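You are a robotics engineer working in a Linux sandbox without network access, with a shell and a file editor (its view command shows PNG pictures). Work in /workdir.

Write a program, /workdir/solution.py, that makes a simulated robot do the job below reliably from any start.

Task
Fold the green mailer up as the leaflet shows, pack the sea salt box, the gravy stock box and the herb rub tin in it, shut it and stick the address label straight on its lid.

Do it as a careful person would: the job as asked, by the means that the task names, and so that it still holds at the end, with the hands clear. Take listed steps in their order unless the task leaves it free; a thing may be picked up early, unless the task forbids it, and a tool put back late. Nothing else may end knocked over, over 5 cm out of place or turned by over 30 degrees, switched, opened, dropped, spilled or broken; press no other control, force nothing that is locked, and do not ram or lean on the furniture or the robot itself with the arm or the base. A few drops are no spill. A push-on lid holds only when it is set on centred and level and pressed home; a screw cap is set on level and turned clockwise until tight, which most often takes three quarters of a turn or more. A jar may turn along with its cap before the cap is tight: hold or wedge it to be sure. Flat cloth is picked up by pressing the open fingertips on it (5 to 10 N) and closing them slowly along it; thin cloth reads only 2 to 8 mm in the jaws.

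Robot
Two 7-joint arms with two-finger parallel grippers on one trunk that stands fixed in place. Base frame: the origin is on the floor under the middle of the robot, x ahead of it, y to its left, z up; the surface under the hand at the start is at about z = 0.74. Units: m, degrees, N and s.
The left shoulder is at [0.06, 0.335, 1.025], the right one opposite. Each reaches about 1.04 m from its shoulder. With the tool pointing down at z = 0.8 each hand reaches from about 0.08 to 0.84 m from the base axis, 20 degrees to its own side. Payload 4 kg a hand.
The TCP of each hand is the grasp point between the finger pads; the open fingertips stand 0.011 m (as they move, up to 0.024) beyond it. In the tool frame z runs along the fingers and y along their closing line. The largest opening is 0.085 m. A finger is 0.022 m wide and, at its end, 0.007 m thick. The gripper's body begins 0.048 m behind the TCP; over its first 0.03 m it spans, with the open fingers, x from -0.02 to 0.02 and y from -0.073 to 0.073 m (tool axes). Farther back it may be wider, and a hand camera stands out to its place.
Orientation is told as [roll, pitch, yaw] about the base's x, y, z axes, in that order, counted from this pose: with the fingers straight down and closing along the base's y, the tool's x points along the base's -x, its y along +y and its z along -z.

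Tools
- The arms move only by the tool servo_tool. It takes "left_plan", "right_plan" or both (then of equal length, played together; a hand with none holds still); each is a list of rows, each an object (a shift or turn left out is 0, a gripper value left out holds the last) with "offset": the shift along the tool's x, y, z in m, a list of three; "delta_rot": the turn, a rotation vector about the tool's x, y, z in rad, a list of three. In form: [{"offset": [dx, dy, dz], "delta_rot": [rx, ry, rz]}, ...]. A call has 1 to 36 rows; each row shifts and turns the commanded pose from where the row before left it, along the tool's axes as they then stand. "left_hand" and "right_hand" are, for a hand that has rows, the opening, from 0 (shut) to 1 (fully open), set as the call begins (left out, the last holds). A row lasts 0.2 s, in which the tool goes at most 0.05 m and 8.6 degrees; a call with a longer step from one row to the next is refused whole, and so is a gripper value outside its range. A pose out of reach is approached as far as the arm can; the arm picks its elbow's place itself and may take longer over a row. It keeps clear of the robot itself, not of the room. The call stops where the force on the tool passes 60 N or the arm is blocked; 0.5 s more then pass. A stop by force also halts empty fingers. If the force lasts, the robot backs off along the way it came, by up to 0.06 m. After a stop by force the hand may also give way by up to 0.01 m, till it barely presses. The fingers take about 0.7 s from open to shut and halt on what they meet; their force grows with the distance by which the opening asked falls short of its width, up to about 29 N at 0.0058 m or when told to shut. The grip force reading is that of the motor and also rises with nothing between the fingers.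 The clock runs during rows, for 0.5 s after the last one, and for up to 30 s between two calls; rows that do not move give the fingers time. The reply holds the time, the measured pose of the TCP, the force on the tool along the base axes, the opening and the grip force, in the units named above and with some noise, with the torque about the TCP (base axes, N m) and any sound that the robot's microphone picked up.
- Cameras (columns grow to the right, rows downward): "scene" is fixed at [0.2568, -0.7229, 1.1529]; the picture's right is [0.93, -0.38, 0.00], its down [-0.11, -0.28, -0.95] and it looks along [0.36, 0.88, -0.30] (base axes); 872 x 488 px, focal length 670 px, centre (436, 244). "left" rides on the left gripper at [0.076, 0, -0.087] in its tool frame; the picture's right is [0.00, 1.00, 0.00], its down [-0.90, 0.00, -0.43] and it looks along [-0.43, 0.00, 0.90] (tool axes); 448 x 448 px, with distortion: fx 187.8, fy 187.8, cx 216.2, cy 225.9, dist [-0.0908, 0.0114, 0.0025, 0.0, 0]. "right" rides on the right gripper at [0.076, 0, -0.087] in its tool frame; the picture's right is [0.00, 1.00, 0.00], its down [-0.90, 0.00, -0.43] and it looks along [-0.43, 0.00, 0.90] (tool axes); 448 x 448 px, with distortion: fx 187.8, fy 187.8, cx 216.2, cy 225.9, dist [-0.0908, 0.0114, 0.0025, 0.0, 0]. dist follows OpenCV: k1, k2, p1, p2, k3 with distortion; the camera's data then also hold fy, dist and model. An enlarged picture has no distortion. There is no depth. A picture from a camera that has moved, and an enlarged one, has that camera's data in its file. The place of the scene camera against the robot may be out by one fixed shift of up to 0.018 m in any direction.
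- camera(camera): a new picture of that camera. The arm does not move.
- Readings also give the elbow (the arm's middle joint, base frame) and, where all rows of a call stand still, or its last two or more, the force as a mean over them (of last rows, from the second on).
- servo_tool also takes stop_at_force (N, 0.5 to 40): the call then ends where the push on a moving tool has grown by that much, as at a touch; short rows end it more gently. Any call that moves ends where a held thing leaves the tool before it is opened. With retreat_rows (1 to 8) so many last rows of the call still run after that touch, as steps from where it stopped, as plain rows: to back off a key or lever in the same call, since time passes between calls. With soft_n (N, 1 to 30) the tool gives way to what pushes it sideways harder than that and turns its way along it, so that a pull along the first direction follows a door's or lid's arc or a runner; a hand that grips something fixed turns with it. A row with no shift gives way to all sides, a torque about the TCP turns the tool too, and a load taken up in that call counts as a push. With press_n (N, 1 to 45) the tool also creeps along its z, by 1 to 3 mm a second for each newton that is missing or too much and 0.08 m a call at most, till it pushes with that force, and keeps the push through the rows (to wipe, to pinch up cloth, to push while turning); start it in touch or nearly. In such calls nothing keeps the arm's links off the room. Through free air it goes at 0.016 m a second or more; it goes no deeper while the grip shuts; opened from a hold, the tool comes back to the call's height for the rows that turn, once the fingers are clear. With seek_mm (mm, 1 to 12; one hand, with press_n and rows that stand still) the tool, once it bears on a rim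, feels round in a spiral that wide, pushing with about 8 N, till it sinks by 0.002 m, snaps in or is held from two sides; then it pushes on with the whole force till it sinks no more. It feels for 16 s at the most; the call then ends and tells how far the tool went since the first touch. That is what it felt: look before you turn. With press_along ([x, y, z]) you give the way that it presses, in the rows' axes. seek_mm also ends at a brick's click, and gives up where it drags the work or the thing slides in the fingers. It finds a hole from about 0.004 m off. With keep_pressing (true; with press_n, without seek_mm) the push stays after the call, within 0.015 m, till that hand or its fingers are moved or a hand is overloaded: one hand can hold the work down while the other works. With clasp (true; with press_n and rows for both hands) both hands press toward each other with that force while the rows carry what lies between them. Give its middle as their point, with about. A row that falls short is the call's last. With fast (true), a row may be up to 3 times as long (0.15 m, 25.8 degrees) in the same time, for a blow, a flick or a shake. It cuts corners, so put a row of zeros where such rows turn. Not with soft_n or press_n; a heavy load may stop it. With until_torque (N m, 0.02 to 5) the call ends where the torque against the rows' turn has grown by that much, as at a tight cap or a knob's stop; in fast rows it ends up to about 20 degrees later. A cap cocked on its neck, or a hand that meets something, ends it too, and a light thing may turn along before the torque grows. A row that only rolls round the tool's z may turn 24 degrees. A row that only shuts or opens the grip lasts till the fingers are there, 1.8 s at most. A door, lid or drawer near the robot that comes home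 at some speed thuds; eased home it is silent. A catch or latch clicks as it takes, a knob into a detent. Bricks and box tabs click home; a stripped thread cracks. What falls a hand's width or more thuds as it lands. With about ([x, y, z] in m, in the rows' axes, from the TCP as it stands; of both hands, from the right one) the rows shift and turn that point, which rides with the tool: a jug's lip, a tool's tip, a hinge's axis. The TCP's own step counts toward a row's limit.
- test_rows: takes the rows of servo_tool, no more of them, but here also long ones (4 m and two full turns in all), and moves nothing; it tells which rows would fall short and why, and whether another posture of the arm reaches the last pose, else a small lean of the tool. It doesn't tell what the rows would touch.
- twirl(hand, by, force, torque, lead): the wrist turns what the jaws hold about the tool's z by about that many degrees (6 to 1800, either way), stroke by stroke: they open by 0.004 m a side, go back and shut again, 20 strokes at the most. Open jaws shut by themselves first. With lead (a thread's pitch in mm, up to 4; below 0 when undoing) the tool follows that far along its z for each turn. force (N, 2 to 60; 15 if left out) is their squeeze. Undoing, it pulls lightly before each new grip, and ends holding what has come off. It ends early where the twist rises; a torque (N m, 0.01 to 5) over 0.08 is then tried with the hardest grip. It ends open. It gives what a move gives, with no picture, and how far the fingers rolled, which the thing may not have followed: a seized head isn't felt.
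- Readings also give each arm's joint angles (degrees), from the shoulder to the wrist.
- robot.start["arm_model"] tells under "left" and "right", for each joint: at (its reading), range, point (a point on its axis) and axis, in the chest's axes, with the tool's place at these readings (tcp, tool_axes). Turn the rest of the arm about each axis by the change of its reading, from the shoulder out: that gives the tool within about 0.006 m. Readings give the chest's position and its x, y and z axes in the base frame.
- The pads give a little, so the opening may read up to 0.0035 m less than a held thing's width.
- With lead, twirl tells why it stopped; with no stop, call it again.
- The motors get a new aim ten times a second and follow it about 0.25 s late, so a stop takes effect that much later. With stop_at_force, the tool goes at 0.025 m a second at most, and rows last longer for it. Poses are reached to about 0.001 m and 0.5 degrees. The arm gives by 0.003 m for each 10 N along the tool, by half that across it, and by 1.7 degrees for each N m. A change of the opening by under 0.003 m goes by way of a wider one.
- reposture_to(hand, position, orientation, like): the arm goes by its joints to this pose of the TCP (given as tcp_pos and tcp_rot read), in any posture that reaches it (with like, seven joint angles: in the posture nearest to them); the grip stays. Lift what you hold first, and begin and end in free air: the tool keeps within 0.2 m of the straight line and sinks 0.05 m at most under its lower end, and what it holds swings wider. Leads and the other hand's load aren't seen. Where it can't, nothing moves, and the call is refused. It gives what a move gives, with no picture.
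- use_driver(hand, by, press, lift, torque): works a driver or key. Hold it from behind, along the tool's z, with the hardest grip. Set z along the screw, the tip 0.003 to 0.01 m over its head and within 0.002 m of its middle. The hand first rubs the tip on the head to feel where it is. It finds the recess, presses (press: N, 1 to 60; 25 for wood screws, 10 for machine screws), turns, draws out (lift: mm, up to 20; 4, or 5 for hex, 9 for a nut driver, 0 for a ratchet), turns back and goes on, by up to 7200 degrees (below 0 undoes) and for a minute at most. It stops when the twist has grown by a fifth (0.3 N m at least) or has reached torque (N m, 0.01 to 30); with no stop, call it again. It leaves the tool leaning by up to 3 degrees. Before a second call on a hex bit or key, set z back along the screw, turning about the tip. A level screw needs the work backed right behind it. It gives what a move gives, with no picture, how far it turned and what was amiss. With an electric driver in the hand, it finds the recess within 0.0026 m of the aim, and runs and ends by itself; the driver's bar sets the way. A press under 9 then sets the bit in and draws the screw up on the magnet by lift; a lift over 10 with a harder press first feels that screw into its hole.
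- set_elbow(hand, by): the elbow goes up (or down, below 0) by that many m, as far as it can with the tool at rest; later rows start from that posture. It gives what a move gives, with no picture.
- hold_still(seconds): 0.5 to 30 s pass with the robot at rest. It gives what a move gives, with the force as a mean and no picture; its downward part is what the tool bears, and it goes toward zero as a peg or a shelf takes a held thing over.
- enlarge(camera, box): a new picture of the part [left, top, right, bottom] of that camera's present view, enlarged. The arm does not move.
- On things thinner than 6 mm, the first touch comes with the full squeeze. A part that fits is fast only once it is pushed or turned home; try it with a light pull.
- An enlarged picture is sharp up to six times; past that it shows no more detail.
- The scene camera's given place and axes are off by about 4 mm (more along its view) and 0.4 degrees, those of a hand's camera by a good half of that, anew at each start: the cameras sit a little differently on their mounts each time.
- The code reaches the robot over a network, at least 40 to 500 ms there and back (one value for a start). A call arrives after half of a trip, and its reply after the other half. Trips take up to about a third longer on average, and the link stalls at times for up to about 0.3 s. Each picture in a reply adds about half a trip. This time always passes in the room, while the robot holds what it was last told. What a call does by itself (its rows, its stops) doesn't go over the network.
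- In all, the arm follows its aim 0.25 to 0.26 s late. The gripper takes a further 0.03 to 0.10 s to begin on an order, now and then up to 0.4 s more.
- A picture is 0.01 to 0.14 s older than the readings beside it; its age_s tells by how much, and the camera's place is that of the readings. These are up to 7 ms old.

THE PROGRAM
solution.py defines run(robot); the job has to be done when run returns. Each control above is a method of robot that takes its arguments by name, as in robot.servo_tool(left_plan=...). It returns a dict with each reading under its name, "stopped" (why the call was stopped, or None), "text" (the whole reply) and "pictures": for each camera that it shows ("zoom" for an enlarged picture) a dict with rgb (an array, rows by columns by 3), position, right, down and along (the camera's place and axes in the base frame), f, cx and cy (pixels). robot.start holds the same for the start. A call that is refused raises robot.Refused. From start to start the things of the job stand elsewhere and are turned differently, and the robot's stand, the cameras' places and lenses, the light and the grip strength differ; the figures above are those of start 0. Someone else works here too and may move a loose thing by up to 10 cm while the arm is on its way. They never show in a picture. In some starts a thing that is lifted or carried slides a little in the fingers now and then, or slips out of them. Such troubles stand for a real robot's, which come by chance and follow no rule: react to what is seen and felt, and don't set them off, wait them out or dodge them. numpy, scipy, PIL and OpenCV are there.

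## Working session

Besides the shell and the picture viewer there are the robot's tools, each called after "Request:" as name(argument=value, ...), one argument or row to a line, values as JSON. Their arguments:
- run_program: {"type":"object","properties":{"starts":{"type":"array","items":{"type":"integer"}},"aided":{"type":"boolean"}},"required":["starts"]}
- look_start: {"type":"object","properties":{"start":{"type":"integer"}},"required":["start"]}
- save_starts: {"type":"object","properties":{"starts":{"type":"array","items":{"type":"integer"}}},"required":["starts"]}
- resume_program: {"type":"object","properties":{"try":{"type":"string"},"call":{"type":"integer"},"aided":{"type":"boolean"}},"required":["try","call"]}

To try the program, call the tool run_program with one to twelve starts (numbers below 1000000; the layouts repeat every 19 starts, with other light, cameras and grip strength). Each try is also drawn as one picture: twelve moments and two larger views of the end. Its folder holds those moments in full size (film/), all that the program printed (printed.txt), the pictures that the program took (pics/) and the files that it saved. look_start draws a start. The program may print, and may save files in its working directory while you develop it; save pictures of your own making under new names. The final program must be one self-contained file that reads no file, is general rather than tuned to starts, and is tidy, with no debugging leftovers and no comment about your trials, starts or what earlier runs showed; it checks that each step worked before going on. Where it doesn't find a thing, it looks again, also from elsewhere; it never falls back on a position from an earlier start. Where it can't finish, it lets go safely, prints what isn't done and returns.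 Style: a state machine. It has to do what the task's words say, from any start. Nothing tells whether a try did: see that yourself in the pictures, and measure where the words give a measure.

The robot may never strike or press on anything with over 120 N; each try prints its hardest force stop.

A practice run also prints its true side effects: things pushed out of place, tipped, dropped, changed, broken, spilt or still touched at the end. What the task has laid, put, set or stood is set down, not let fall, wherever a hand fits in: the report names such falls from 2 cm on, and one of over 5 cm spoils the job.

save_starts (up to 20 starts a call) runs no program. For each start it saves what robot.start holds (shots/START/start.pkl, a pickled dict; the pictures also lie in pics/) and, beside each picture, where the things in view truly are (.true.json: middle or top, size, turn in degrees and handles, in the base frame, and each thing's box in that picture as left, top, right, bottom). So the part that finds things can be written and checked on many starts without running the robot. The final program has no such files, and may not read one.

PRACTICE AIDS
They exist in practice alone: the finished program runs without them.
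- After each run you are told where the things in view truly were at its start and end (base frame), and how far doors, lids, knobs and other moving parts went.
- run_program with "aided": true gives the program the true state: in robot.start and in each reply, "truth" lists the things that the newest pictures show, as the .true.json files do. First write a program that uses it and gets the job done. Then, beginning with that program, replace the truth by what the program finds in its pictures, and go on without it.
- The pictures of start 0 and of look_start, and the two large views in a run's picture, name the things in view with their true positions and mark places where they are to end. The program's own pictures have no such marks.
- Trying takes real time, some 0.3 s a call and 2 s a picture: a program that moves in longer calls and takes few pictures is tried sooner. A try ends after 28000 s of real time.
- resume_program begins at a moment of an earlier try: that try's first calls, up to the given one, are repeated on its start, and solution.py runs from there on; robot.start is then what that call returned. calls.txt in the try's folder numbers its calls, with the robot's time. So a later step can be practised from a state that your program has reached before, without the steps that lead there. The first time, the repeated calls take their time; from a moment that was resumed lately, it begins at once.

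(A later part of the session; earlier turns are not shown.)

```bash
cd /workdir && cat src/a_head.py src/b_arms.py src/c_box.py
```

```text
"""Fold the green mailer, pack the three goods in it, shut it and label it.

Lengths are in m and angles in degrees. The mailer's own frame has its origin on the table
under the middle of its floor, u to its right, v toward its lid and w up.
"""
import re
from collections import namedtuple
from functools import partial
from itertools import islice, product, takewhile

import cv2
import numpy as np
from scipy.sparse import csr_matrix
from scipy.sparse.csgraph import dijkstra
from scipy.spatial.transform import Rotation

HANDS = ("left", "right")
OTHER = {"left": "right", "right": "left"}
SIDE = {"left": -1, "right": 1}


class Trouble(Exception):
    """A step did not work."""


def vec(*values):
    return np.array(values, float)


def cos(angle):
    return np.cos(np.radians(angle))


def sin(angle):
    return np.sin(np.radians(angle))


def turn(axis, angle):
    """The rotation matrix for a turn about a unit axis."""
    return Rotation.from_rotvec(np.radians(angle) * np.asarray(axis, float)).as_matrix()


def turn_z(angle):
    return np.array([[cos(angle), -sin(angle), 0], [sin(angle), cos(angle), 0], [0, 0, 1]])


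def wrap(angle, period=360):
    return (angle + period / 2) % period - period / 2


def sweep(first, last, step):
    """Even steps from first to last, both included."""
    return np.linspace(first, last, max(1, int(np.ceil(abs(last - first) / step))) + 1)


# ---------------------------------------------------------------------------- the arms

FULL_OPENING = 0.085
PAD_HALF_WIDTH = 0.011
PAD_THICKNESS = 0.0065
FINGERS_DOWN = np.diag([-1.0, 1.0, -1.0])
MAX_YAW = 25        # the wrists turn through the 360 degrees below this
SHOULDER = {"left": vec(0.06, 0.335, 1.025), "right": vec(0.06, -0.335, 1.025)}
WRIST_TO_TCP = 0.3095
WRIST_REACH = 0.25, 0.71
# Joint angles with the elbow up and the wrist far from its stops: for fingers that point down, and inward.
UPRIGHT = {"left": [15, 22, 30, 90, -10, 74, -66], "right": [10, 22, -15, 85, 5, 78, 60]}
LEVEL = {"left": [-20, 55, 3, 100, -72, 100, -20], "right": [-12, 55, -5, 105, -80, 80, 75]}

# The tool's point `tip` is to be at `point`, with the hand turned by `yaw` about the vertical
# and its wrist leaning toward the level vector `lean`, by that many degrees.
Aim = namedtuple("Aim", "point yaw lean tip")


def finger_reach(opening):
    """How far the fingertips stand beyond the TCP."""
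    return np.sqrt(0.05715 ** 2 - (opening / 2 - 0.0054) ** 2) - 0.0329


def fingertips(opening=0.0, x=0.0, y=0.0):
    return vec(x, y, finger_reach(opening))


def lean_matrix(lean):
    return Rotation.from_rotvec(np.radians([-lean[1], lean[0], 0])).as_matrix()


def pose_of(aim):
    axes = lean_matrix(aim.lean) @ turn_z(aim.yaw) @ FINGERS_DOWN
    return aim.point - axes @ aim.tip, axes


def within_reach(hand, aim):
    """The aim, with the wrist leaned where it would be too far from its shoulder or too near."""
    for _ in range(12):
        place, axes = pose_of(aim)
        back = SHOULDER[hand] - (place - WRIST_TO_TCP * axes[:, 2])
        excess = np.linalg.norm(back) - np.clip(np.linalg.norm(back), *WRIST_REACH)
        if abs(excess) < 1e-5:
            break
        aim = aim._replace(lean=aim.lean + back[:2] / np.linalg.norm(back[:2]) * np.clip(160 * excess, -8, 8))
    return aim


def wrist_yaw(yaw):
    return MAX_YAW - (MAX_YAW - yaw) % 360


def aim_of(pose, tip):
    place, axes = pose
    up = -axes[:, 2]
    level = np.hypot(up[0], up[1])
    lean = up[:2] * np.degrees(np.arctan2(level, up[2])) / max(level, 1e-9)
    spin = lean_matrix(lean).T @ axes @ FINGERS_DOWN
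    return Aim(place + axes @ tip, wrist_yaw(np.degrees(np.arctan2(spin[1, 0], spin[0, 0]))), lean, tip)


def blend(first, last, share):
    return Aim(*(a + (b - a) * share for a, b in zip(first, last)))


def gap_between(first, last):
    """The distance and the angle between two poses."""
    angle = np.degrees(Rotation.from_matrix(first[1].T @ last[1]).magnitude())
    return np.linalg.norm(last[0] - first[0]), angle


class Arms:
    """Moves the hands through absolute aims and keeps the newest readings."""

    def __init__(self, robot):
        self.robot = robot
        self.reading = robot.start
        self.commanded = {hand: self.pose(hand) for hand in HANDS}
        self.sounds = []
        self.load = None        # the good in the left hand

    def pose(self, hand):
        angles = self.reading[hand + "_tcp_rot"]
        axes = Rotation.from_euler("xyz", angles, degrees=True).as_matrix() @ FINGERS_DOWN
        return vec(*self.reading[hand + "_tcp_pos"]), axes

    def force(self, hand):
        return vec(*self.reading[hand + "_wrist_force"])

    def opening(self, hand):
        return self.reading[hand + "_opening"]

    def tip(self, hand, tip=None):
        """Where a point of the tool is; by default the middle of the fingertips."""
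        place, axes = self.pose(hand)
        return place + axes @ (fingertips(self.opening(hand)) if tip is None else tip)

    def aim(self, hand, tip=None):
        """The hand's present aim."""
        return aim_of(self.commanded[hand], fingertips(self.opening(hand)) if tip is None else tip)

    def move(self, paths, grips=None, step=0.04, **options):
        """Take each hand through its list of aims; tells whether a touch ended the move."""
        rows = self._rows(paths, step)
        left_over = len(next(iter(rows.values())))
        while left_over:
            part = {hand: poses[-left_over:][:36] for hand, poses in rows.items()}
            done, touched = self._send(part, grips or {}, options)
            if touched:
                return True
            left_over -= done
        return False

    def go(self, hand, *aims, grip=None, **options):
        return self.move({hand: aims}, None if grip is None else {hand: grip}, **options)

    def stay(self, hand, rows=3, grip=None, **options):
        """Rows that stand still: time for the fingers, and a mean force."""
        return self.go(hand, *[self.aim(hand)] * rows, grip=grip, **options)

    def shift(self, hand, by, **options):
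        aim = self.aim(hand)
        return self.go(hand, aim._replace(point=aim.point + by), **options)

    def settle(self, hand):
        """In free air, take up the steady part of the arm's error."""
        place, axes = self.commanded[hand]
        self.commanded[hand] = place + 0.7 * (self.pose(hand)[0] - place), axes

    def rise(self, hands, z):
        """Take those of the hands that are lower straight up to that height."""
        aims = {hand: self.aim(hand) for hand in hands}
        paths = {hand: [aim._replace(point=vec(*aim.point[:2], z))] for hand, aim in aims.items() if aim.point[2] < z - 0.02}
        if paths:
            self.move(paths)

    def reposture(self, hand, aim, posture):
        """Go to an aim by the joints."""
        place, axes = pose_of(within_reach(hand, aim))
        angles = Rotation.from_matrix(axes @ FINGERS_DOWN).as_euler("xyz", degrees=True)
        self.reading = self.robot.reposture_to(hand=hand, position=place.tolist(), orientation=angles.tolist(), like=posture[hand])
        self.commanded[hand] = self.pose(hand)

    def twisted(self, hand):
        """Whether the elbow has sunk or the wrist has turned over."""
        joints = self.reading[hand + "_joint angles"]
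        return self.reading[hand + "_elbow"][2] < 1.22 or joints[5] < 0 or abs(joints[4]) > 100

    def balls(self, hand):
        """Middles and radii of balls that cover the light parts of an arm."""
        place, axes = self.pose(hand)
        wrist, elbow = place - WRIST_TO_TCP * axes[:, 2], vec(*self.reading[hand + "_elbow"])
        links = (place - 0.13 * axes[:, 2], wrist, 0.055), (wrist, elbow, 0.095), (elbow, SHOULDER[hand], 0.08)
        balls = [(a + (b - a) * share, radius) for a, b, radius in links for share in np.linspace(0, 1, 8)]
        return balls + [(place + axes @ (0.08, 0, -0.14), 0.05)]

    def _rows(self, paths, step):
        """The pose after each row. Hands with equally many aims pass them together."""
        legs = {}
        for hand, aims in paths.items():
            last = self.aim(hand, aims[0].tip)
            if abs(last.yaw - aims[0].yaw) > 350:
                last = last._replace(yaw=aims[0].yaw + wrap(last.yaw - aims[0].yaw))
            legs[hand] = []
            for aim in aims:
                aim = within_reach(hand, aim)
                probes = [pose_of(blend(last, aim, share)) for share in np.linspace(0, 1, 7)]
                length, angle = 6 * np.max([gap_between(*pair) for pair in zip(probes, probes[1:])], 0)
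                legs[hand].append((last, aim, max(1, int(np.ceil(max(length / step, angle / 8))))))
                last = aim
        if len({len(leg) for leg in legs.values()}) == 1:
            counts = np.max([[count for _, _, count in leg] for leg in legs.values()], 0)
            legs = {hand: [(a, b, n) for (a, b, _), n in zip(leg, counts)] for hand, leg in legs.items()}
        rows = {hand: [pose_of(blend(a, b, k / n)) for a, b, n in leg for k in range(1, n + 1)]
                for hand, leg in legs.items()}
        longest = max(map(len, rows.values()))
        return {hand: poses + poses[-1:] * (longest - len(poses)) for hand, poses in rows.items()}

    def _send(self, rows, grips, options):
        """One call; tells how many rows are done and whether a touch ended it."""
        call = dict(options)
        for hand, poses in rows.items():
            place, axes = self.commanded[hand]
            call[hand + "_plan"] = plan = []
            for next_place, next_axes in poses:
                offset = axes.T @ (next_place - place)
                spin = Rotation.from_matrix(axes.T @ next_axes).as_rotvec()
                offset *= min(1, 0.0499 / max(np.linalg.norm(offset), 1e-9))
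                spin *= min(1, 0.1495 / max(np.linalg.norm(spin), 1e-9))
                plan.append({"offset": offset.round(6).tolist(), "delta_rot": spin.round(6).tolist()})
                place, axes = place + axes @ offset, axes @ Rotation.from_rotvec(spin).as_matrix()
            self.commanded[hand] = place, axes
            if hand in grips:
                call[hand + "_hand"] = float(np.clip(grips[hand] / FULL_OPENING, 0, 1))
        self.reading = self.robot.servo_tool(**call)
        stopped = self.reading["stopped"] or ""
        self.sounds += re.findall("click|thud", self.reading["text"])
        short = "out of reach" in self.reading["text"]
        wanted = dict(self.commanded)
        for hand in HANDS if stopped else rows if short else ():
            self.commanded[hand] = self.pose(hand)
            distance, angle = gap_between(wanted[hand], self.commanded[hand])
            if short and not stopped and (distance > 0.012 or angle > 5):
                raise Trouble(f"the {hand} hand could not reach its aim")
        if self.load and ("left the tool" in stopped or self.opening("left") < self.load.width - 0.01):
            name, self.load = self.load.name, None
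            raise Trouble(f"the {name} slipped out of the hand")
        count = len(next(iter(rows.values())))
        if not stopped:
            return count, False
        touched = "as much as was asked" in stopped
        if not touched and "left the tool" not in stopped:
            raise Trouble("the arm was stopped: " + stopped)
        gaps = [[gap_between(pose, self.pose(hand)) for pose in poses] for hand, poses in rows.items()]
        done = int(np.argmin((np.array(gaps) @ [1, 0.002]).sum(0)))
        for hand in HANDS:
            # A stop also relaxes the hand that holds the work down.
            if hand not in rows and gap_between(wanted[hand], self.commanded[hand])[0] > 0.003:
                self._send({hand: [wanted[hand]] * 2}, {}, {})
        return done, touched


# ---------------------------------------------------------------------------- the mailer

CARD = 0.003
HINGE_W = CARD / 2
HALF_LENGTH = 0.0983        # to the creases of the side walls
HALF_WIDTH = 0.059          # to the creases of the front and back walls
WALL = 0.073
EAR_HINGE, EAR = 0.095, 0.056
WALL_TOP, INNER_WALL, TAB = 0.0068, 0.072, 0.003
LID, TUCK = 0.115, 0.066
WING_HINGE, WING = 0.087, 0.066


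class Frame:
    """A place on the table with a turn about the vertical."""

    def __init__(self, x, y, z, yaw):
        self.origin, self.yaw, self.axes = vec(x, y, z), yaw, turn_z(yaw)

    def to_base(self, point):
        return self.origin + np.asarray(point, float) @ self.axes.T

    def to_local(self, point):
        return (np.asarray(point, float) - self.origin) @ self.axes

    def aim(self, point, camera, lean=(0, 0), tip=None):
        """An aim in this frame; `camera` is the direction in which the hand's camera stands out."""
        return Aim(self.to_base(point), wrist_yaw(self.yaw + camera + 180), self.axes[:2, :2] @ vec(*lean),
                   fingertips() if tip is None else tip)


TO_RIGHT, TO_BACK, TO_LEFT, TO_FRONT = 0, 90, 180, 270
OUTWARD = {"left": TO_LEFT, "right": TO_RIGHT}
```

```bash
cd /workdir && cat src/f_watch.py src/g_move.py
```

```text
# ---------------------------------------------------------------------------- keeping track

TABLE_HEIGHT = 0.74
BASE = Frame(0, 0, 0, 0)
# Places of the fingertips from which the hands' cameras overlook the table, with the cameras' directions.
VANTAGES = [{"left": BASE.aim((*left, 1.03), camera), "right": BASE.aim((*right, 1.03), camera)}
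            for left, right, camera in (((0.52, 0.34), (0.52, -0.04), 90), ((0.5, 0.27), (0.5, -0.15), 0),
                                        ((0.62, 0.4), (0.62, -0.35), 0), ((0.42, 0.2), (0.42, -0.3), 150))]
GOOD_MATCH = 0.5


def frame_of(state):
    return Frame(*state[:3], wrap(state[3]))


def state_of(frame, angles=()):
    return vec(*frame.origin, frame.yaw, *angles)


class Watcher:
    """Knows from pictures where the things are and how far each crease is folded."""

    def __init__(self, robot):
        self.robot, self.arms = robot, Arms(robot)
        self.mounts = {camera: np.zeros(6) for camera in CAMERAS}
        self.z = TABLE_HEIGHT
        self.table = self.box = self.label = None
        self.places = {}
        self.folds = dict.fromkeys(CREASES, 0.0)
        self.fold_spreads = dict.fromkeys(CREASES, 0.0)
        self.unfolded = {}      # the angles that creases had before the present step

    def look(self, cameras=CAMERAS):
        views = [View(camera, self.robot.camera(camera=camera)["pictures"][camera], self.mounts[camera]) for camera in cameras]
        for view, hand in product(views, HANDS):
            if self.box and view.camera != hand:
                view.mask(self.arms.balls(hand), self.box.origin)
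        return views

    def overlook(self, first=0):
        """Yields all views so far, from one more vantage each time."""
        views = []
        for vantage in VANTAGES[first:] + VANTAGES[:first]:
            self.arms.rise(HANDS, 1.03)
            self.arms.move({hand: [aim] for hand, aim in vantage.items()}, dict.fromkeys(HANDS, FULL_OPENING))
            views = views + self.look(HANDS if views else CAMERAS)
            yield views

    def find(self, shape, views, z, spread, yaws, where, plane=0.0, rim=None):
        """The frame of a rigid thing that lies at the height z, or None."""
        chart = self.table.chart
        overhead = [view for view in views if view.camera in HANDS]
        for x, y, yaw in shape.matches(overhead, z + plane, chart, yaws, where, rim):
            state, doubt, share = shape.fit(vec(x, y, z, yaw, *spread[4:] * 0), spread, views, reaches=(6, 4, 3, 2.5, 2, 2))
            if share > GOOD_MATCH and max(doubt[:2]) < 0.003:
                return frame_of(state)
        return None

    def work_area(self):
        places = self.table.chart.places()
        return (self.table.inward(places) > 0) & (places[..., 0] < 1) & (np.abs(places[..., 1]) < 0.66)

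    def find_good(self, good, views, where, z=None):
        round_one = good.length == good.width
        return self.find(good.shape, views, z or self.z, vec(0.01, 0.01, 0, 0 if round_one else 10),
                         [0] if round_one else range(0, 180, 10), where, 0.7 * good.height)

    def find_label(self, views, where):
        return self.find(LABEL, views, self.z + FEEDER_HEIGHT, vec(0.01, 0.01, 0.002, 6, 0, 0), range(0, 360, 6), where, rim=FEEDER_TOP)

    def find_blank(self, views, calibrate=False):
        """The frame of the flat mailer, or None."""
        overhead = [view for view in views if view.camera in HANDS]
        flat = [0] * len(CREASES)
        for x, y, yaw in MAILER.matches(overhead, self.z + CARD, Chart(0.007), range(0, 360, 6)):
            state, _, share = MAILER.fit(vec(x, y, self.z, yaw, *flat), vec(0.02, 0.02, 0, 5, *flat), views, calibrate, (12, 9, 7, 5, 3.5, 2.5, 2, 2, 2))
            if share > 0.7:
                return frame_of(state)
            if calibrate:
                for mount in self.mounts.values():
                    mount[:] = 0
        return None

    def near(self, frame, radius=0.14):
        return self.work_area() & (self.table.chart.distance_from(frame.origin) < radius)

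    def feeder(self):
        """The outline of the feeder with the label that stands out over it."""
        return [self.label.to_base(FEEDER_TOP), self.label.to_base(LABEL.corners[0])]

    def expect(self, folds):
        """Note to what angle creases are about to be folded, and within how much."""
        for name, (angle, spread) in folds.items():
            self.unfolded.setdefault(name, self.folds[name])
            self.folds[name], self.fold_spreads[name] = angle, spread

    def locate(self, views=None, held=False):
        """Find the mailer again as it now stands; tells how far it was from where it had been."""
        views = views or self.look()
        free = vec(0.006, 0.006, 0, 2) * (0.02 if held else 1)
        spread = vec(*free, *self.fold_spreads.values())
        rough = vec(*free, *[self.fold_spreads[name] * (name in self.unfolded) for name in CREASES])
        expected = state_of(self.box, self.folds.values())
        shifts = [(0, 0)] if held else [(0, 0), (0, 0)] + [(0.07 * cos(a), 0.07 * sin(a)) for a in range(0, 360, 60)]
        results = []
        for shift in shifts:
            state = expected.copy()
            state[:2] += shift
            if results:
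                state = MAILER.fit_roughly(state, vec(0.03, 0.03, 0, 8, *[0] * len(CREASES)), views)
            for name, before in self.unfolded.items():
                low, high = sorted((before, self.folds[name]))
                state = MAILER.scan(state, 4 + CREASES.index(name), sweep(low - 10, high + 10, 8), views)
            results.append(MAILER.fit(MAILER.fit_roughly(state, rough, views), spread, views))
            if results[-1][2] > 0.6:
                break
        state, doubt, share = max(results, key=lambda result: result[2])
        state, doubt, share = self.checked(state, doubt, share, len(results))
        if share < GOOD_MATCH:
            raise Trouble("the mailer is not to be seen as it should be")
        self.box, self.unfolded = frame_of(state), {}
        for name, angle, spread in zip(CREASES, state[4:], doubt[4:]):
            self.folds[name], self.fold_spreads[name] = angle, spread and min(np.hypot(spread, 4), 12)
        return np.linalg.norm(state[:2] - expected[:2]) + 0.003 * abs(wrap(state[3] - expected[3]))

    def fix(self, folds):
        """Note creases that are held at a known angle."""
        for name, angle in folds.items():
            self.folds[name], self.fold_spreads[name] = angle, 0
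            self.unfolded.pop(name, None)

    def require(self, name, least, most=180):
        if not least <= self.folds[name] <= most:
            raise Trouble(f"the crease of the {name} stands at {self.folds[name]:.0f} degrees")


# ---------------------------------------------------------------------------- making room

GRIP_HEIGHT = 0.008
CLASP_V, EAR_END = 0.09, 0.1502
WORK_YAW = -90


def patch(u0, u1, v0, v1):
    return np.array([(u, v, 0) for u in sweep(u0, u1, 0.02) for v in sweep(v0, v1, 0.02)])


# Where the hands come down on the table, and where they pass low over it, while they fold.
FINGER_ROOM = np.vstack([patch(-0.29, 0.29, -0.07, 0.07), patch(-0.21, 0.21, -0.14, 0.33)])
HAND_ROOM = np.vstack([patch(-0.3, 0.3, -0.16, 0.18), patch(-0.24, 0.24, 0.18, 0.3)])
OUTLINE = MAILER.marks[MAILER.cut][::3]
CLASP_POINTS = np.array([(side * (EAR_END + 0.02), CLASP_V, 0) for side in (-1, 1)])

# The direction of the hand's camera, and how far the wrist leans toward it.
Grasp = namedtuple("Grasp", "camera lean")


def heading(direction):
    return np.degrees(np.arctan2(direction[1], direction[0]))


def wrist_of(aim):
    place, axes = pose_of(aim)
    return place - WRIST_TO_TCP * axes[:, 2]


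class Mover(Watcher):
    """Takes the goods in the left hand and slides the mailer with both."""

    def travel(self, aims, height, grips=None):
        """Up to a clear height, across, and down to each hand's aim."""
        paths = {}
        for hand, aim in aims.items():
            now = self.arms.aim(hand, aim.tip)
            top = self.z + height
            paths[hand] = [now._replace(point=vec(*now.point[:2], max(top, now.point[2]))),
                           aim._replace(point=vec(*aim.point[:2], max(top, aim.point[2]))), aim]
        if grips:
            self.arms.move({hand: path[:1] for hand, path in paths.items()},
                           {hand: self.arms.opening(hand) + 0.003 for hand in paths})
            paths = {hand: path[1:] for hand, path in paths.items()}
        self.arms.move(paths, grips)
        for hand in aims:
            self.arms.settle(hand)

    def change_posture(self, hand, posture):
        """High up on its own side of the mailer, bring an arm into the upright or the level posture."""
        arms, side = self.arms, SIDE[hand]
        now = arms.aim(hand, fingertips())
        u, v, w = self.box.to_local(now.point)
        arms.go(hand, now._replace(point=self.box.to_base((side * max(0.22, side * u), v, max(w, 0.13)))),
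                now._replace(point=self.box.to_base((side * 0.22, 0.03, 0.31))))
        camera = TO_BACK if (hand, posture) == ("right", LEVEL) else TO_LEFT
        arms.reposture(hand, self.box.aim((side * 0.2, 0.03, 0.31), camera, (side * 80 * (posture == LEVEL), 0)), posture)

    def stand_aside(self):
        """Give the left hand the room over the middle of the table."""
        if self.arms.tip("right")[1] > -0.2:
            self.travel({"right": BASE.aim((0.5, -0.28, self.z + 0.25), 0)}, 0.25)

    def feel_table(self):
        """Touch the middle of the flat card to learn the table's height."""
        arms = self.arms
        self.stand_aside()
        self.travel({"left": BASE.aim(self.box.to_base((0, 0.06, 0.025)), 90)}, 0.15, {"left": 0.0})
        if not arms.shift("left", vec(0, 0, -0.045), step=0.003, stop_at_force=3):
            raise Trouble("the table is not where it seems to be")
        arms.stay("left", 2)
        self.z = arms.tip("left")[2] - CARD
        arms.shift("left", vec(0, 0, 0.02), step=0.012)
        if self.locate() > 0.02:
            raise Trouble("the mailer has moved")

    @staticmethod
    def grasp_aim(good, place, grasp, w):
        frame = Frame(*place.origin, grasp.camera - TO_FRONT)
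        return frame.aim((0, -good.hold_at, w), TO_FRONT, (0, -grasp.lean), fingertips(good.width))

    def grasp_for(self, good, leans):
        """A grasp within the arm's reach with the first of these leans that allows one, or None."""
        place = self.places[good.name]
        toward = heading(SHOULDER["left"] - place.origin) % 360
        cameras = [min(toward, 165), 90] if good.length == good.width else [place.yaw, place.yaw + 180]
        cameras = sorted((c for c in cameras if abs(wrap(c - 45)) < 145), key=lambda c: abs(wrap(c - 100)))
        for tolerance in (1, 8):
            for grasp in (Grasp(camera, lean) for lean in leans for camera in cameras):
                aim = self.grasp_aim(good, place, grasp, GRIP_HEIGHT)
                if np.linalg.norm(within_reach("left", aim).lean - aim.lean) < tolerance:
                    return grasp
        return None

    def packing_leans(self, good):
        return range(good.lean, 17, 2)

    def seek(self, good):
        """Look for a good all over the table."""
        for views in self.overlook():
            place = self.find_good(good, views, self.work_area())
            if place:
                self.places[good.name] = place
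                return self.stand_aside()
        raise Trouble(f"the {good.name} is not to be seen")

    def pick(self, good, leans):
        """Take a good from the table; tells the grasp, or None if no such grasp reaches it."""
        arms = self.arms
        opening = min(FULL_OPENING, good.width + 0.028)
        for height in (0.11, 0.045, 0.045, 0.045, 0.045):
            grasp, place = self.grasp_for(good, leans), self.places[good.name]
            if not grasp:
                return None
            self.travel({"left": self.grasp_aim(good, place, grasp, height)}, height, {"left": opening})
            seen = self.find_good(good, self.look(("left", "scene")), self.near(place))
            self.seen(good, seen)
            if not seen:
                self.seek(good)
                continue
            self.places[good.name] = seen
            if height < 0.1 and np.linalg.norm(seen.origin - place.origin) < 0.006:
                break
        else:
            raise Trouble(f"the {good.name} is not where it was seen")
        if good.length != good.width:
            grasp = grasp._replace(camera=grasp.camera + wrap(seen.yaw - grasp.camera, 180))
        arms.go("left", self.grasp_aim(good, seen, grasp, 0.028), step=0.015)
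        if arms.go("left", self.grasp_aim(good, seen, grasp, GRIP_HEIGHT), step=0.004, stop_at_force=5):
            raise Trouble(f"a finger came down on the {good.name}")
        arms.stay("left", 3, grip=0.0)
        self.note("gripped", ["left"])
        if abs(arms.opening("left") - good.width) > 0.006:
            raise Trouble(f"the {good.name} is not in the hand")
        arms.load = good
        arms.go("left", self.grasp_aim(good, seen, grasp, 0.035), step=0.02)
        return grasp

    def set_down(self, good, aim_at):
        """Lower the good till it bears on something, and let go."""
        arms = self.arms
        arms.settle("left")
        arms.go("left", aim_at(GRIP_HEIGHT - 0.0015), step=0.004, stop_at_force=6)
        self.note("down", ["left"])
        arms.load = None
        arms.stay("left", 3, grip=good.width + 0.007)
        arms.go("left", aim_at(max(0.04, arms.tip("left")[2] - self.z + 0.02)), step=0.015)

    def park(self, good, keep_out):
        """Move a good to a bare place that is easy to reach and clear of the given points."""
        grasp = self.pick(good, sorted(range(-45, 46, 5), key=abs))
        if not grasp:
            raise Trouble(f"the {good.name} is out of reach")
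        chart, start = self.table.chart, self.places[good.name]
        places = chart.places()
        room = [self.table.room(self.feeder()) - 0.01, self.table.inward(places), self.distance_to_points(keep_out)]
        room += [chart.distance_from(place.origin) - 0.05 for name, place in self.places.items() if name != good.name]
        reach = chart.distance_from(SHOULDER["left"])
        worth = np.minimum(np.min(room, 0), 0.06) - 0.03 * chart.distance_from(start.origin) - np.abs(reach - np.clip(reach, 0.34, 0.62))
        worth[(places[..., 1] < 0.1) | (places[..., 1] > 0.58)] = -1
        goal = Frame(*places[np.unravel_index(worth.argmax(), worth.shape)], self.z, 120)
        aim_at = partial(self.grasp_aim, good, goal, grasp._replace(camera=goal.yaw))
        self.arms.go("left", aim_at(0.035))
        self.set_down(good, aim_at)
        self.places[good.name] = goal

    def distance_to_points(self, points):
        chart = self.table.chart
        marked = np.zeros(chart.shape, bool)
        marked[tuple(chart.index_of(points[:, :2]).T)] = True
        return chart.distance_to(marked)

    def work_place(self):
        """Where to fold: the lid away, the front wall over the table's edge, room for the hands."""
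        table = self.table
        room, frames = table.room(self.feeder()), []
        for y in np.arange(-0.06, 0.181, 0.005):
            edge = np.polyval(table.edge, y)
            frames.append(Frame(np.clip(0.44, edge + 0.075, edge + 0.11), y, self.z, WORK_YAW))

        def cost(frame):
            crowding = np.maximum(0, 0.01 - table.chart.read(room, frame.to_base(HAND_ROOM)))
            goods = frame.to_local([place.origin for place in self.places.values()])
            in_the_way = np.linalg.norm(goods[:, None] - FINGER_ROOM, axis=2).min(1) < 0.045
            return 2 * crowding.sum() + 0.03 * in_the_way.sum() + abs(frame.origin[1])

        return min(frames, key=cost)

    def route_to(self, goal):
        """Frames along which the flat mailer slides to the goal, as clear of other things as can be."""
        table, pivot = self.table, vec(0, CLASP_V, 0)
        ends = np.array([frame.to_base(pivot)[:2] for frame in (self.box, goal)])
        grid = Chart(0.01, ends.min(0) - 0.16, np.ptp(ends, axis=0) + 0.32)
        yaws = sweep(self.box.yaw, self.box.yaw + wrap(goal.yaw - self.box.yaw), 5)
        room = table.room(self.feeder())
        from_goods = self.distance_to_points(np.array([place.origin for place in self.places.values()]))
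        cost = []
        for yaw in yaws:
            outline, tips = (grid.places()[:, :, None] + ((points - pivot) @ turn_z(yaw).T)[:, :2] for points in (OUTLINE, CLASP_POINTS))
            far = np.linalg.norm(tips[:, :, ::1 if sin(yaw) < 0 else -1] - [SHOULDER[hand][:2] for hand in HANDS], axis=3)
            wants = ((0.025 - table.chart.read(room, outline), 20), (0.06 - table.chart.read(room, tips), 20),
                     (0.05 - table.chart.read(from_goods, outline), 1), (0.03 - table.inward(tips), 20), (far - 0.7, 5))
            cost.append(1 + sum(weight * (100 * np.maximum(lack, 0).max(2)) ** 2 for lack, weight in wants))
        cells = cheapest_path(np.array(cost), (0, *grid.index_of(ends[0])), (-1, *grid.index_of(ends[1])))
        path = np.column_stack([grid.place_of(cells[:, 1:]), yaws[cells[:, 0]]])
        path = np.vstack([[(*ends[0], yaws[0])] * 3, path[1:-1], [(*ends[1], yaws[-1])] * 3])
        path = (path[:-2] + path[1:-1] + path[2:]) / 3
        return [Frame(*vec(x, y, self.z) - turn_z(yaw) @ pivot, yaw) for x, y, yaw in path]

    def slide(self, frames, half, v, w):
        """Clasp the mailer between the fingertips at u = ±half and slide it through the frames.

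        It ends early where the hands have to change sides, or if the mailer is not at the first frame.
        """
        arms = self.arms
        way = -np.sign(sin(frames[0].yaw + np.clip(frames[-1].yaw - frames[0].yaw, -10, 10)))
        frames = frames[:1] + list(takewhile(lambda frame: way * sin(frame.yaw) < 0.2, frames[1:]))

        def at(frame, gap, up=0.0):
            return {hand: frame.aim((way * SIDE[hand] * (half + PAD_HALF_WIDTH + gap), v, w + up), 90 + 90 * way) for hand in HANDS}

        def move(*stations, step):
            arms.move({hand: [aims[hand] for aims in stations] for hand in HANDS}, step=step)

        self.travel(at(frames[0], 0.01, 0.035), 0.13, dict.fromkeys(HANDS, 0.0))
        if self.locate() > 0.008:
            return
        move(at(self.box, 0.01, 0.005), step=0.015)
        for hand in HANDS:
            arms.settle(hand)
        move(at(self.box, 0.007), at(self.box, -0.0025), step=0.004)
        self.note("clasped")
        move(*[at(frame, -0.0025) for frame in frames[1:]], step=0.016)
        self.box = frames[-1]
        self.note("slid")
        move(at(self.box, 0.006), at(self.box, 0.01, 0.04), step=0.015)
```

```bash
cd /workdir && cat src/h_fold.py
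```

```text
# ---------------------------------------------------------------------------- folding

class Crease:
    """A crease of the floor: where a point of the panel beyond it is when that is folded up."""

    def __init__(self, u, v):
        self.middle = vec(u, v, HINGE_W)
        self.outward = vec(np.sign(u), np.sign(v), 0)

    def swing(self, point, angle):
        """Where a point of the flat card goes."""
        axis = np.cross(self.outward, vec(0, 0, 1))
        return self.middle + turn(axis, angle) @ (vec(*point) - self.middle)

    def angle_of(self, point):
        """The fold at which the panel's outer face passes through a point."""
        out, up = (point - self.middle) @ self.outward, point[2] - HINGE_W
        return np.degrees(np.arctan2(up, out) + np.arcsin(HINGE_W / np.hypot(out, up)))


BACK, FRONT = Crease(0, HALF_WIDTH), Crease(0, -HALF_WIDTH)
LOCKED = {"wall": 90, "top": 81, "inner": 98, "front ear": 90, "back ear": 90}
WING_EDGE = vec(0.089, 0.240, 0), vec(0.153, 0.219, 0)


class Folder(Mover):
    """Folds the flat blank into a tray with its lid standing up."""

    def pin(self, u, v, lean, force=22, opening=0.04):
        """Hold the flat card down with the left hand's fingertips."""
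        arms, hand = self.arms, "left"
        aim = self.box.aim((u, v, CARD + 0.006), TO_LEFT, (-lean, 0))
        distance = np.linalg.norm(arms.tip(hand) - aim.point)
        if distance < 0.022 and arms.force(hand)[2] > force / 2:
            return
        up = pose_of(aim)[1][2]
        lowest = vec(-PAD_HALF_WIDTH * np.sign(up[0].round(3)), -(opening / 2 + PAD_THICKNESS) * np.sign(up[1].round(3)), 0)
        self.travel({hand: aim._replace(tip=fingertips(opening) + lowest)}, 0.02 if distance < 0.05 else 0.1, {hand: opening})
        arms.shift(hand, vec(0, 0, -0.012), step=0.005)
        for _ in range(3):
            missing = force - arms.force(hand)[2]
            if missing < 3:
                break
            arms.shift(hand, vec(0, 0, -missing / 3000), step=0.005)
        if self.locate() > 0.01 or missing > force / 3:
            raise Trouble("the card is not held down where it should be")

    def catch_edge(self, hand, crease, first, second, tilt, height):
        """Raise a flat edge a little by friction, then dip both fingers in behind it.

        `first` and `second` are the fingers' places on the edge. Returns the hand's aim as a
        function of the fold, the squeeze on the edge, the lean and the lag of the second finger.
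        """
        span = np.linalg.norm(second - first)
        along = (second - first) / span
        normal = np.cross(vec(0, 0, 1), along)
        order = np.sign(normal @ crease.outward)
        normal *= order
        opening = span - PAD_THICKNESS
        dip = span * sin(tilt)

        def at(angle, squeeze, lean, lag, depth=dip, finger=0):
            tip = fingertips(opening, -PAD_HALF_WIDTH, order * (finger - 0.5) * span) - vec(0, 0, depth)
            point = crease.swing((first, second)[finger] - normal * squeeze, angle) - vec(0, 0, 0.0005)
            return self.box.aim(point, heading(normal) + order * np.degrees(lag / span), along[:2] * lean, tip)

        def push():
            return self.arms.force(hand) @ self.box.axes @ normal

        arms = self.arms
        low = np.degrees((dip + 0.007) / ((second - crease.middle) @ crease.outward))
        self.travel({hand: at(0, -0.008, -1, 0.004, -0.005)}, height, {hand: opening})
        for force in (5.5, 7, 8):
            squeeze = 0.004
            arms.go(hand, at(0, -0.007, -1, 0.004, 0.0017), at(0, squeeze, -1, 0.004, 0.0017),
                    *[at(0, squeeze, -1, 0.004, 0.0003)] * 4, step=0.004)
            for _ in range(4):
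                self.note(f"pushed {squeeze:.4f}")
                if push() > force - 1 or squeeze > 0.013:
                    break
                squeeze += min(0.004, (force - push()) / 1400)
                arms.go(hand, *[at(0, squeeze, -1, 0.004, 0.0003)] * 4)
            arms.go(hand, at(low, squeeze, -1, 0.004, 0), at(low, squeeze, tilt, 0.004, 0),
                    at(low + 1, squeeze, tilt, -0.004, finger=1), at(low + 1, squeeze, 0, -0.005, finger=1),
                    *[at(low + 2, squeeze, 0, 0)] * 4, step=0.008)
            self.note("handed")
            if push() > 1.5:
                return at, squeeze
            arms.go(hand, at(low + 2, -0.01, 0, 0), at(0, -0.01, -1, 0.004, -0.005), step=0.015, grip=opening)
        raise Trouble("the card's edge could not be caught")

    def lift_back(self):
        """Crease the back wall: catch the far edge of the right wing and swing it upright."""
        arms = self.arms
        near, far = WING_EDGE
        at, squeeze = self.catch_edge("right", BACK, near + 0.15 * (far - near), near + 0.6 * (far - near), 25, 0.06)

        def rising(a, squeeze):
            return at(a, squeeze, np.interp(a, [15, 45], [0, 25]), np.interp(a, [10, 20], [0, 0.003]))

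        arms.go("right", *[rising(a, np.interp(a, [25, 60], [squeeze, 0.002])) for a in sweep(12, 96, 4)], step=0.015)
        self.note("raised")
        arms.go("right", *[rising(a, -0.001) for a in sweep(96, 32, 8)], step=0.025, grip=arms.opening("right") + 0.003)

    def before_front(self, a, radius, depth, lean):
        point = FRONT.swing((0.055, -HALF_WIDTH - radius, 0), a)
        return self.box.aim(point, TO_FRONT, (15, -lean), fingertips(0, -PAD_HALF_WIDTH) - vec(0, 0, depth))

    def behind_back(self, a, u, radius, lean):
        point = BACK.swing((u, HALF_WIDTH + radius, 0), a)
        return self.box.aim(point, TO_BACK, (lean, 0), fingertips(0, -PAD_HALF_WIDTH))

    def go_round(self, hand, v, camera, grip=0.0):
        """Take a hand round its own side of the mailer, to the front or to the back."""
        box, side = self.box, SIDE[hand]
        now = self.arms.aim(hand, fingertips())
        u0, v0, w0 = box.to_local(now.point)
        out = now._replace(point=box.to_base((max(0.23, side * u0) * side, v0, max(w0, 0.11))))
        self.arms.go(hand, now._replace(point=box.to_base((u0, v0, max(w0, 0.05)))), out,
                     box.aim((side * 0.23, v, 0.11), camera), grip=grip)

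    def lift_front(self):
        """Crease the front wall, whose edge stands out over the table's."""
        arms, at = self.arms, self.before_front
        self.go_round("right", -0.12, TO_FRONT)
        self.travel({"right": at(0, WALL + 0.008, 0.012, 20)}, 0.05)
        arms.go("right", at(0, WALL - 0.004, 0.012, 20), step=0.004)
        arms.go("right", *[at(a, WALL - np.interp(a, [15, 40], [0.004, 0.001]), 0.012, 20) for a in sweep(5, 75, 5)], step=0.008)
        self.note("raised")
        arms.go("right", *[at(a, WALL + 0.002, 0.012, 20) for a in sweep(75, 22, 10)], step=0.015)

    def set_front(self):
        at = self.before_front
        self.arms.go("right", *[at(a, WALL, 0.012, np.interp(a, [40, 100], [20, 5])) for a in sweep(22, 90, 6)], step=0.015)
        self.overfold("right", FRONT, lambda a: at(a, 0.064, 0, 5), 92, 155)
        self.arms.shift("right", self.box.axes @ vec(0, -0.07, 0.02), step=0.02)

    def set_back(self):
        arms, box = self.arms, self.box
        self.go_round("right", 0.2, TO_BACK)
        tip = fingertips(0, -PAD_HALF_WIDTH) - vec(0, 0, 0.018)

        def on_wing(a, clear=0.0):
            return box.aim(BACK.swing((0.106, 0.234 + clear, 0), a), TO_BACK - 18, (27, -6), tip)

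        arms.go("right", on_wing(22, 0.03), on_wing(25, 0.004), *[on_wing(a, -0.001) for a in sweep(30, 92, 5)], step=0.02)
        at = self.behind_back
        arms.go("right", at(97, 0.09, 0.155, 20), at(106, 0.05, 0.15, 10), at(112, 0.02, 0.11, 0), at(116, 0.02, 0.065, 0), step=0.02)
        self.overfold("right", BACK, lambda a: at(a, 0.02, 0.065, 0), 116, 161)
        arms.shift("right", box.axes @ vec(0.02, 0.14, 0.01), step=0.02)

    def overfold(self, hand, crease, behind, start, goal):
        """Press a wall far past upright, so that it springs back to about upright, and let it up."""
        arms = self.arms
        goal += 4 * self.failures
        asked, more = start, goal - start
        for _ in range(6):
            arms.go(hand, *[behind(a) for a in sweep(asked, asked + more, 4)[1:]], *[behind(asked + more)] * 4, step=0.01)
            asked += more
            reached = crease.angle_of(self.box.to_local(arms.tip(hand, behind(asked).tip)))
            self.note(f"asked {asked:.0f} reached {reached:.0f}", [hand])
            more = min(goal + 1 - reached, 6)
            if more < 2 or np.linalg.norm(arms.force(hand)) > 33:
                break
        arms.go(hand, *[behind(a) for a in sweep(asked, 108, 8)], step=0.015)

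    def fold_ear(self, hand, end):
        """Push an ear in, low down, till it nearly lies on its wall; `end` is 1 at the back, -1 in front."""
        box, side = self.box, SIDE[hand]
        radius = 0.046 if end > 0 else 0.042

        def at(a, radius=radius, w=0.016):
            normal = vec(sin(a), cos(a))
            gap = HINGE_W + np.abs(normal) @ (0.0045, PAD_HALF_WIDTH)
            u, v = vec(EAR_HINGE, HALF_WIDTH + 0.002) + radius * vec(cos(a), -sin(a)) + gap * normal
            return box.aim((side * u, end * v, w), TO_FRONT, (side * 48, end * np.interp(a, [-30, 0, 90, 170], [10, 0, 0, -16])))

        self.arms.go(hand, *[at(-30)._replace(point=box.to_base((side * u, end * 0.125, w))) for u, w in ((0.185, 0.08), (0.12, 0.016))])
        self.arms.go(hand, *[at(a) for a in sweep(-30, 170, 12)], step=0.012)
        self.note("pushed", [hand])
        self.arms.go(hand, *[at(a) for a in sweep(170, 80, 15)], step=0.015)
        self.arms.shift(hand, box.axes @ vec(side * 0.08, 0, 0.05))

    def lift_side(self, hand):
        """Crease a side wall: catch its free edge and swing it up against the ears."""
        arms, side = self.arms, SIDE[hand]
        crease, end = Crease(side * HALF_LENGTH, 0), HALF_LENGTH + WALL + WALL_TOP + INNER_WALL
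        at, squeeze = self.catch_edge(hand, crease, vec(side * end, 0, 0), vec(side * (end + TAB), -0.031, 0), 25, 0.06)
        arms.go(hand, *[at(a, np.interp(a, [20, 55, 100], [squeeze, 0.003, 0.006]), 0, 0) for a in sweep(12, 100, 4)], step=0.015)
        self.note("raised", [hand])

        def on_top(a, radius, lean):
            """The fingers on the inner wall, which is bent over the top crease by that angle."""
            u, w = vec(HALF_LENGTH, WALL + HINGE_W) + radius * vec(-sin(a), cos(a)) + HINGE_W * vec(cos(a), sin(a))
            return self.box.aim((side * u, -0.015, w), OUTWARD[hand], (side * lean, 0), fingertips(arms.opening(hand), -PAD_HALF_WIDTH))

        arms.go(hand, on_top(8, 0.06, 15), *[on_top(a, np.interp(a, [20, 50], [0.05, 0.042]), 30) for a in sweep(20, 115, 12)], step=0.012)
        self.note("creased", [hand])
        arms.go(hand, on_top(80, 0.05, 30), on_top(45, 0.06, 30), on_top(0, 0.065, 30), on_top(-45, 0.09, 20), on_top(-65, 0.13, 10),
                grip=arms.opening(hand) + 0.003, step=0.025)
        self.note("released", [hand])

    def straighten_back(self, hand, goal):
        """Nudge the back wall upright by the lid's wing, so that its ears lie level."""
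        arms, box, side = self.arms, self.box, SIDE[hand]

        def at(a, u=0.115):
            return box.aim(BACK.swing((side * u, HALF_WIDTH + 0.15, 0), a), OUTWARD[hand], (side * 20, 25), fingertips(0, y=side * PAD_THICKNESS))

        arms.go(hand, box.aim((side * 0.23, 0, 0.12), OUTWARD[hand], (side * 20, 0)), at(60, 0.23), at(60), grip=0)
        arms.go(hand, *[at(a) for a in sweep(60, goal, 5)], step=0.015)
        self.note("back", [hand])
        arms.go(hand, at(70), at(65, 0.23), box.aim((side * 0.26, 0, 0.1), OUTWARD[hand]))

    def roll_side(self, hand):
        """Roll the inner wall over the ears with one finger while the other keeps the outer wall up."""
        arms, box, side = self.arms, self.box, SIDE[hand]

        def outer(w, opening, lean=0, gap=0.001):
            tip = fingertips(opening, y=-side * opening / 2)
            return box.aim((side * (HALF_LENGTH + HINGE_W + gap), -0.004, w), TO_FRONT, (side * lean, 0), tip)

        arms.go(hand, outer(0.1, 0.055, 20, 0.15), outer(0.066, 0.055, 40, 0.1), grip=0.055)
        arms.go(hand, outer(0.062, 0.055, 40, 0.05), outer(0.06, 0.055, 40), step=0.012)
        self.note("up", [hand])
        for w, opening, lean in ((0.056, 0.055, 22), (0.05, 0.045, 10), (0.044, 0.035, 0), (0.028, 0.026, 0)):
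            arms.go(hand, *[outer(w, opening, lean)] * 2, grip=opening, step=0.006)
            self.note(f"{w}", [hand])
        arms.sounds.clear()
        arms.go(hand, *[outer(0.027, 0.015, gap=0)] * 6, grip=0.0)
        self.note("squeezed", [hand])
        if not 0.007 < arms.opening(hand) < 0.021:
            raise Trouble("the inner wall did not roll in")
        for lean in (0, -9, 10, -10, 12, -12):
            arms.go(hand, *[outer(0.028, arms.opening(hand), lean, 0)] * 3)
            self.note(f"rock{lean}", [hand])
            if arms.sounds.count("click") >= 2:
                break
        arms.stay(hand, 3, grip=0.03)
        arms.go(hand, outer(0.035, 0.03, gap=0.008), outer(0.1, 0.03, gap=0.008))
        self.note("done", [hand])

    def withdraw(self, hand):
        """Take a hand up and out to its own side of the mailer."""
        now = self.arms.aim(hand, fingertips())
        u, v, w = self.box.to_local(now.point)
        rest = self.box.aim((SIDE[hand] * 0.24, -0.02, 0.11), TO_FRONT)
        if np.linalg.norm(now.point - rest.point) > 0.02:
            if self.arms.opening(hand) < 0.01 and abs(u) < HALF_LENGTH:
                self.arms.stay(hand, 2, grip=0.03)
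            w = max(w, 0.11)
            self.arms.go(hand, now._replace(point=self.box.to_base((u, v, w))),
                         now._replace(point=self.box.to_base((SIDE[hand] * max(0.24, abs(u)), v, w))),
                         rest, grip=self.arms.opening(hand) + 0.003)
        if self.arms.twisted(hand):
            self.change_posture(hand, UPRIGHT)
            self.arms.go(hand, rest)

    def hold_front(self, hand):
        """Pinch the front wall, bring it upright and bear down on it."""
        arms = self.arms

        def at(v, w):
            return self.box.aim((SIDE[hand] * 0.052, v, w), OUTWARD[hand])

        if np.linalg.norm(arms.tip(hand) - at(-HALF_WIDTH, 0.045).point) < 0.015 and arms.opening(hand) < 0.008:
            return
        for other in HANDS:
            self.withdraw(other)
        arms.go(hand, self.box.aim((SIDE[hand] * 0.22, -0.07, 0.11), OUTWARD[hand]), at(-0.071, 0.1), grip=0.05)
        if self.locate() > 0.012:
            raise Trouble("the mailer has moved")
        arms.settle(hand)
        arms.go(hand, at(-0.07, 0.05), at(-HALF_WIDTH, 0.047), step=0.015)
        arms.stay(hand, 3, grip=0.0)
        arms.shift(hand, vec(0, 0, -0.007), step=0.004)
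        self.note("holding")
        if not 0.001 < arms.opening(hand) < 0.008:
            raise Trouble("the front wall is not in the hand")
        self.fix({"front": 90})
        self.locate()

    def crease_back(self):
        self.pin(-0.05, -0.028, 20)
        self.expect({"back": (45, 8), "lid": (3, 4), "right wing": (3, 4), "tuck": (0, 2)})
        self.lift_back()
        self.locate()
        self.require("back", 25)

    def crease_front(self):
        self.pin(-0.05, 0.005, 20)
        self.expect({"front": (35, 8)})
        self.lift_front()
        self.locate()
        self.require("front", 18)

    def stand_wall(self, wall):
        self.pin(-0.218, 0, 25, 26, 0.075)
        self.expect({wall: (90, 6), f"left {wall} ear": (-30, 8), f"right {wall} ear": (-30, 8)})
        self.set_front() if wall == "front" else self.set_back()
        self.go_round("right", 0.12, TO_FRONT)
        self.locate()
        self.require(wall, 86 if wall == "back" and not self.failures else 72, 108)

    def fold_ears(self, hand):
        if hand == "right":
            self.pin(-0.218, 0, 25, 26, 0.075)
        else:
            self.hold_front("right")
        ears = {f"{hand} back ear": 1, f"{hand} front ear": -1}
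        self.go_round(hand, 0.12, TO_FRONT)
        for ear, end in ears.items():
            if self.folds[ear] < 65:
                wall = "back" if end > 0 else "front"
                self.expect({ear: (85, 4)} | ({wall: (78, 8)} if self.fold_spreads[wall] else {}))
                self.fold_ear(hand, end)
        self.locate()
        for ear in ears:
            self.require(ear, 65)

    def upright_back(self, hand):
        for goal in (94, 98):
            if self.folds["back"] < 86:
                self.expect({"back": (89, 4)})
                self.straighten_back(hand, goal)
                self.locate()

    def raise_side(self, hand):
        self.hold_front(OTHER[hand])
        self.upright_back(hand)
        self.expect({f"{hand} wall": (50, 10), f"{hand} top": (45, 10), f"{hand} inner": (15, 10)})
        self.lift_side(hand)
        self.locate()
        self.require(f"{hand} wall", 25)

    def lock_side(self, hand):
        self.hold_front(OTHER[hand])
        self.upright_back(hand)
        self.withdraw(hand)
        self.expect({f"{hand} wall": (55, 10), f"{hand} top": (45, 10), f"{hand} inner": (65, 15)})
        self.roll_side(hand)
        if self.arms.sounds.count("click") < 2:
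            raise Trouble(f"the tabs of the {hand} side did not click home")
        self.fix({f"{hand} {part}": angle for part, angle in LOCKED.items()})
        self.withdraw(hand)
        self.locate()
```

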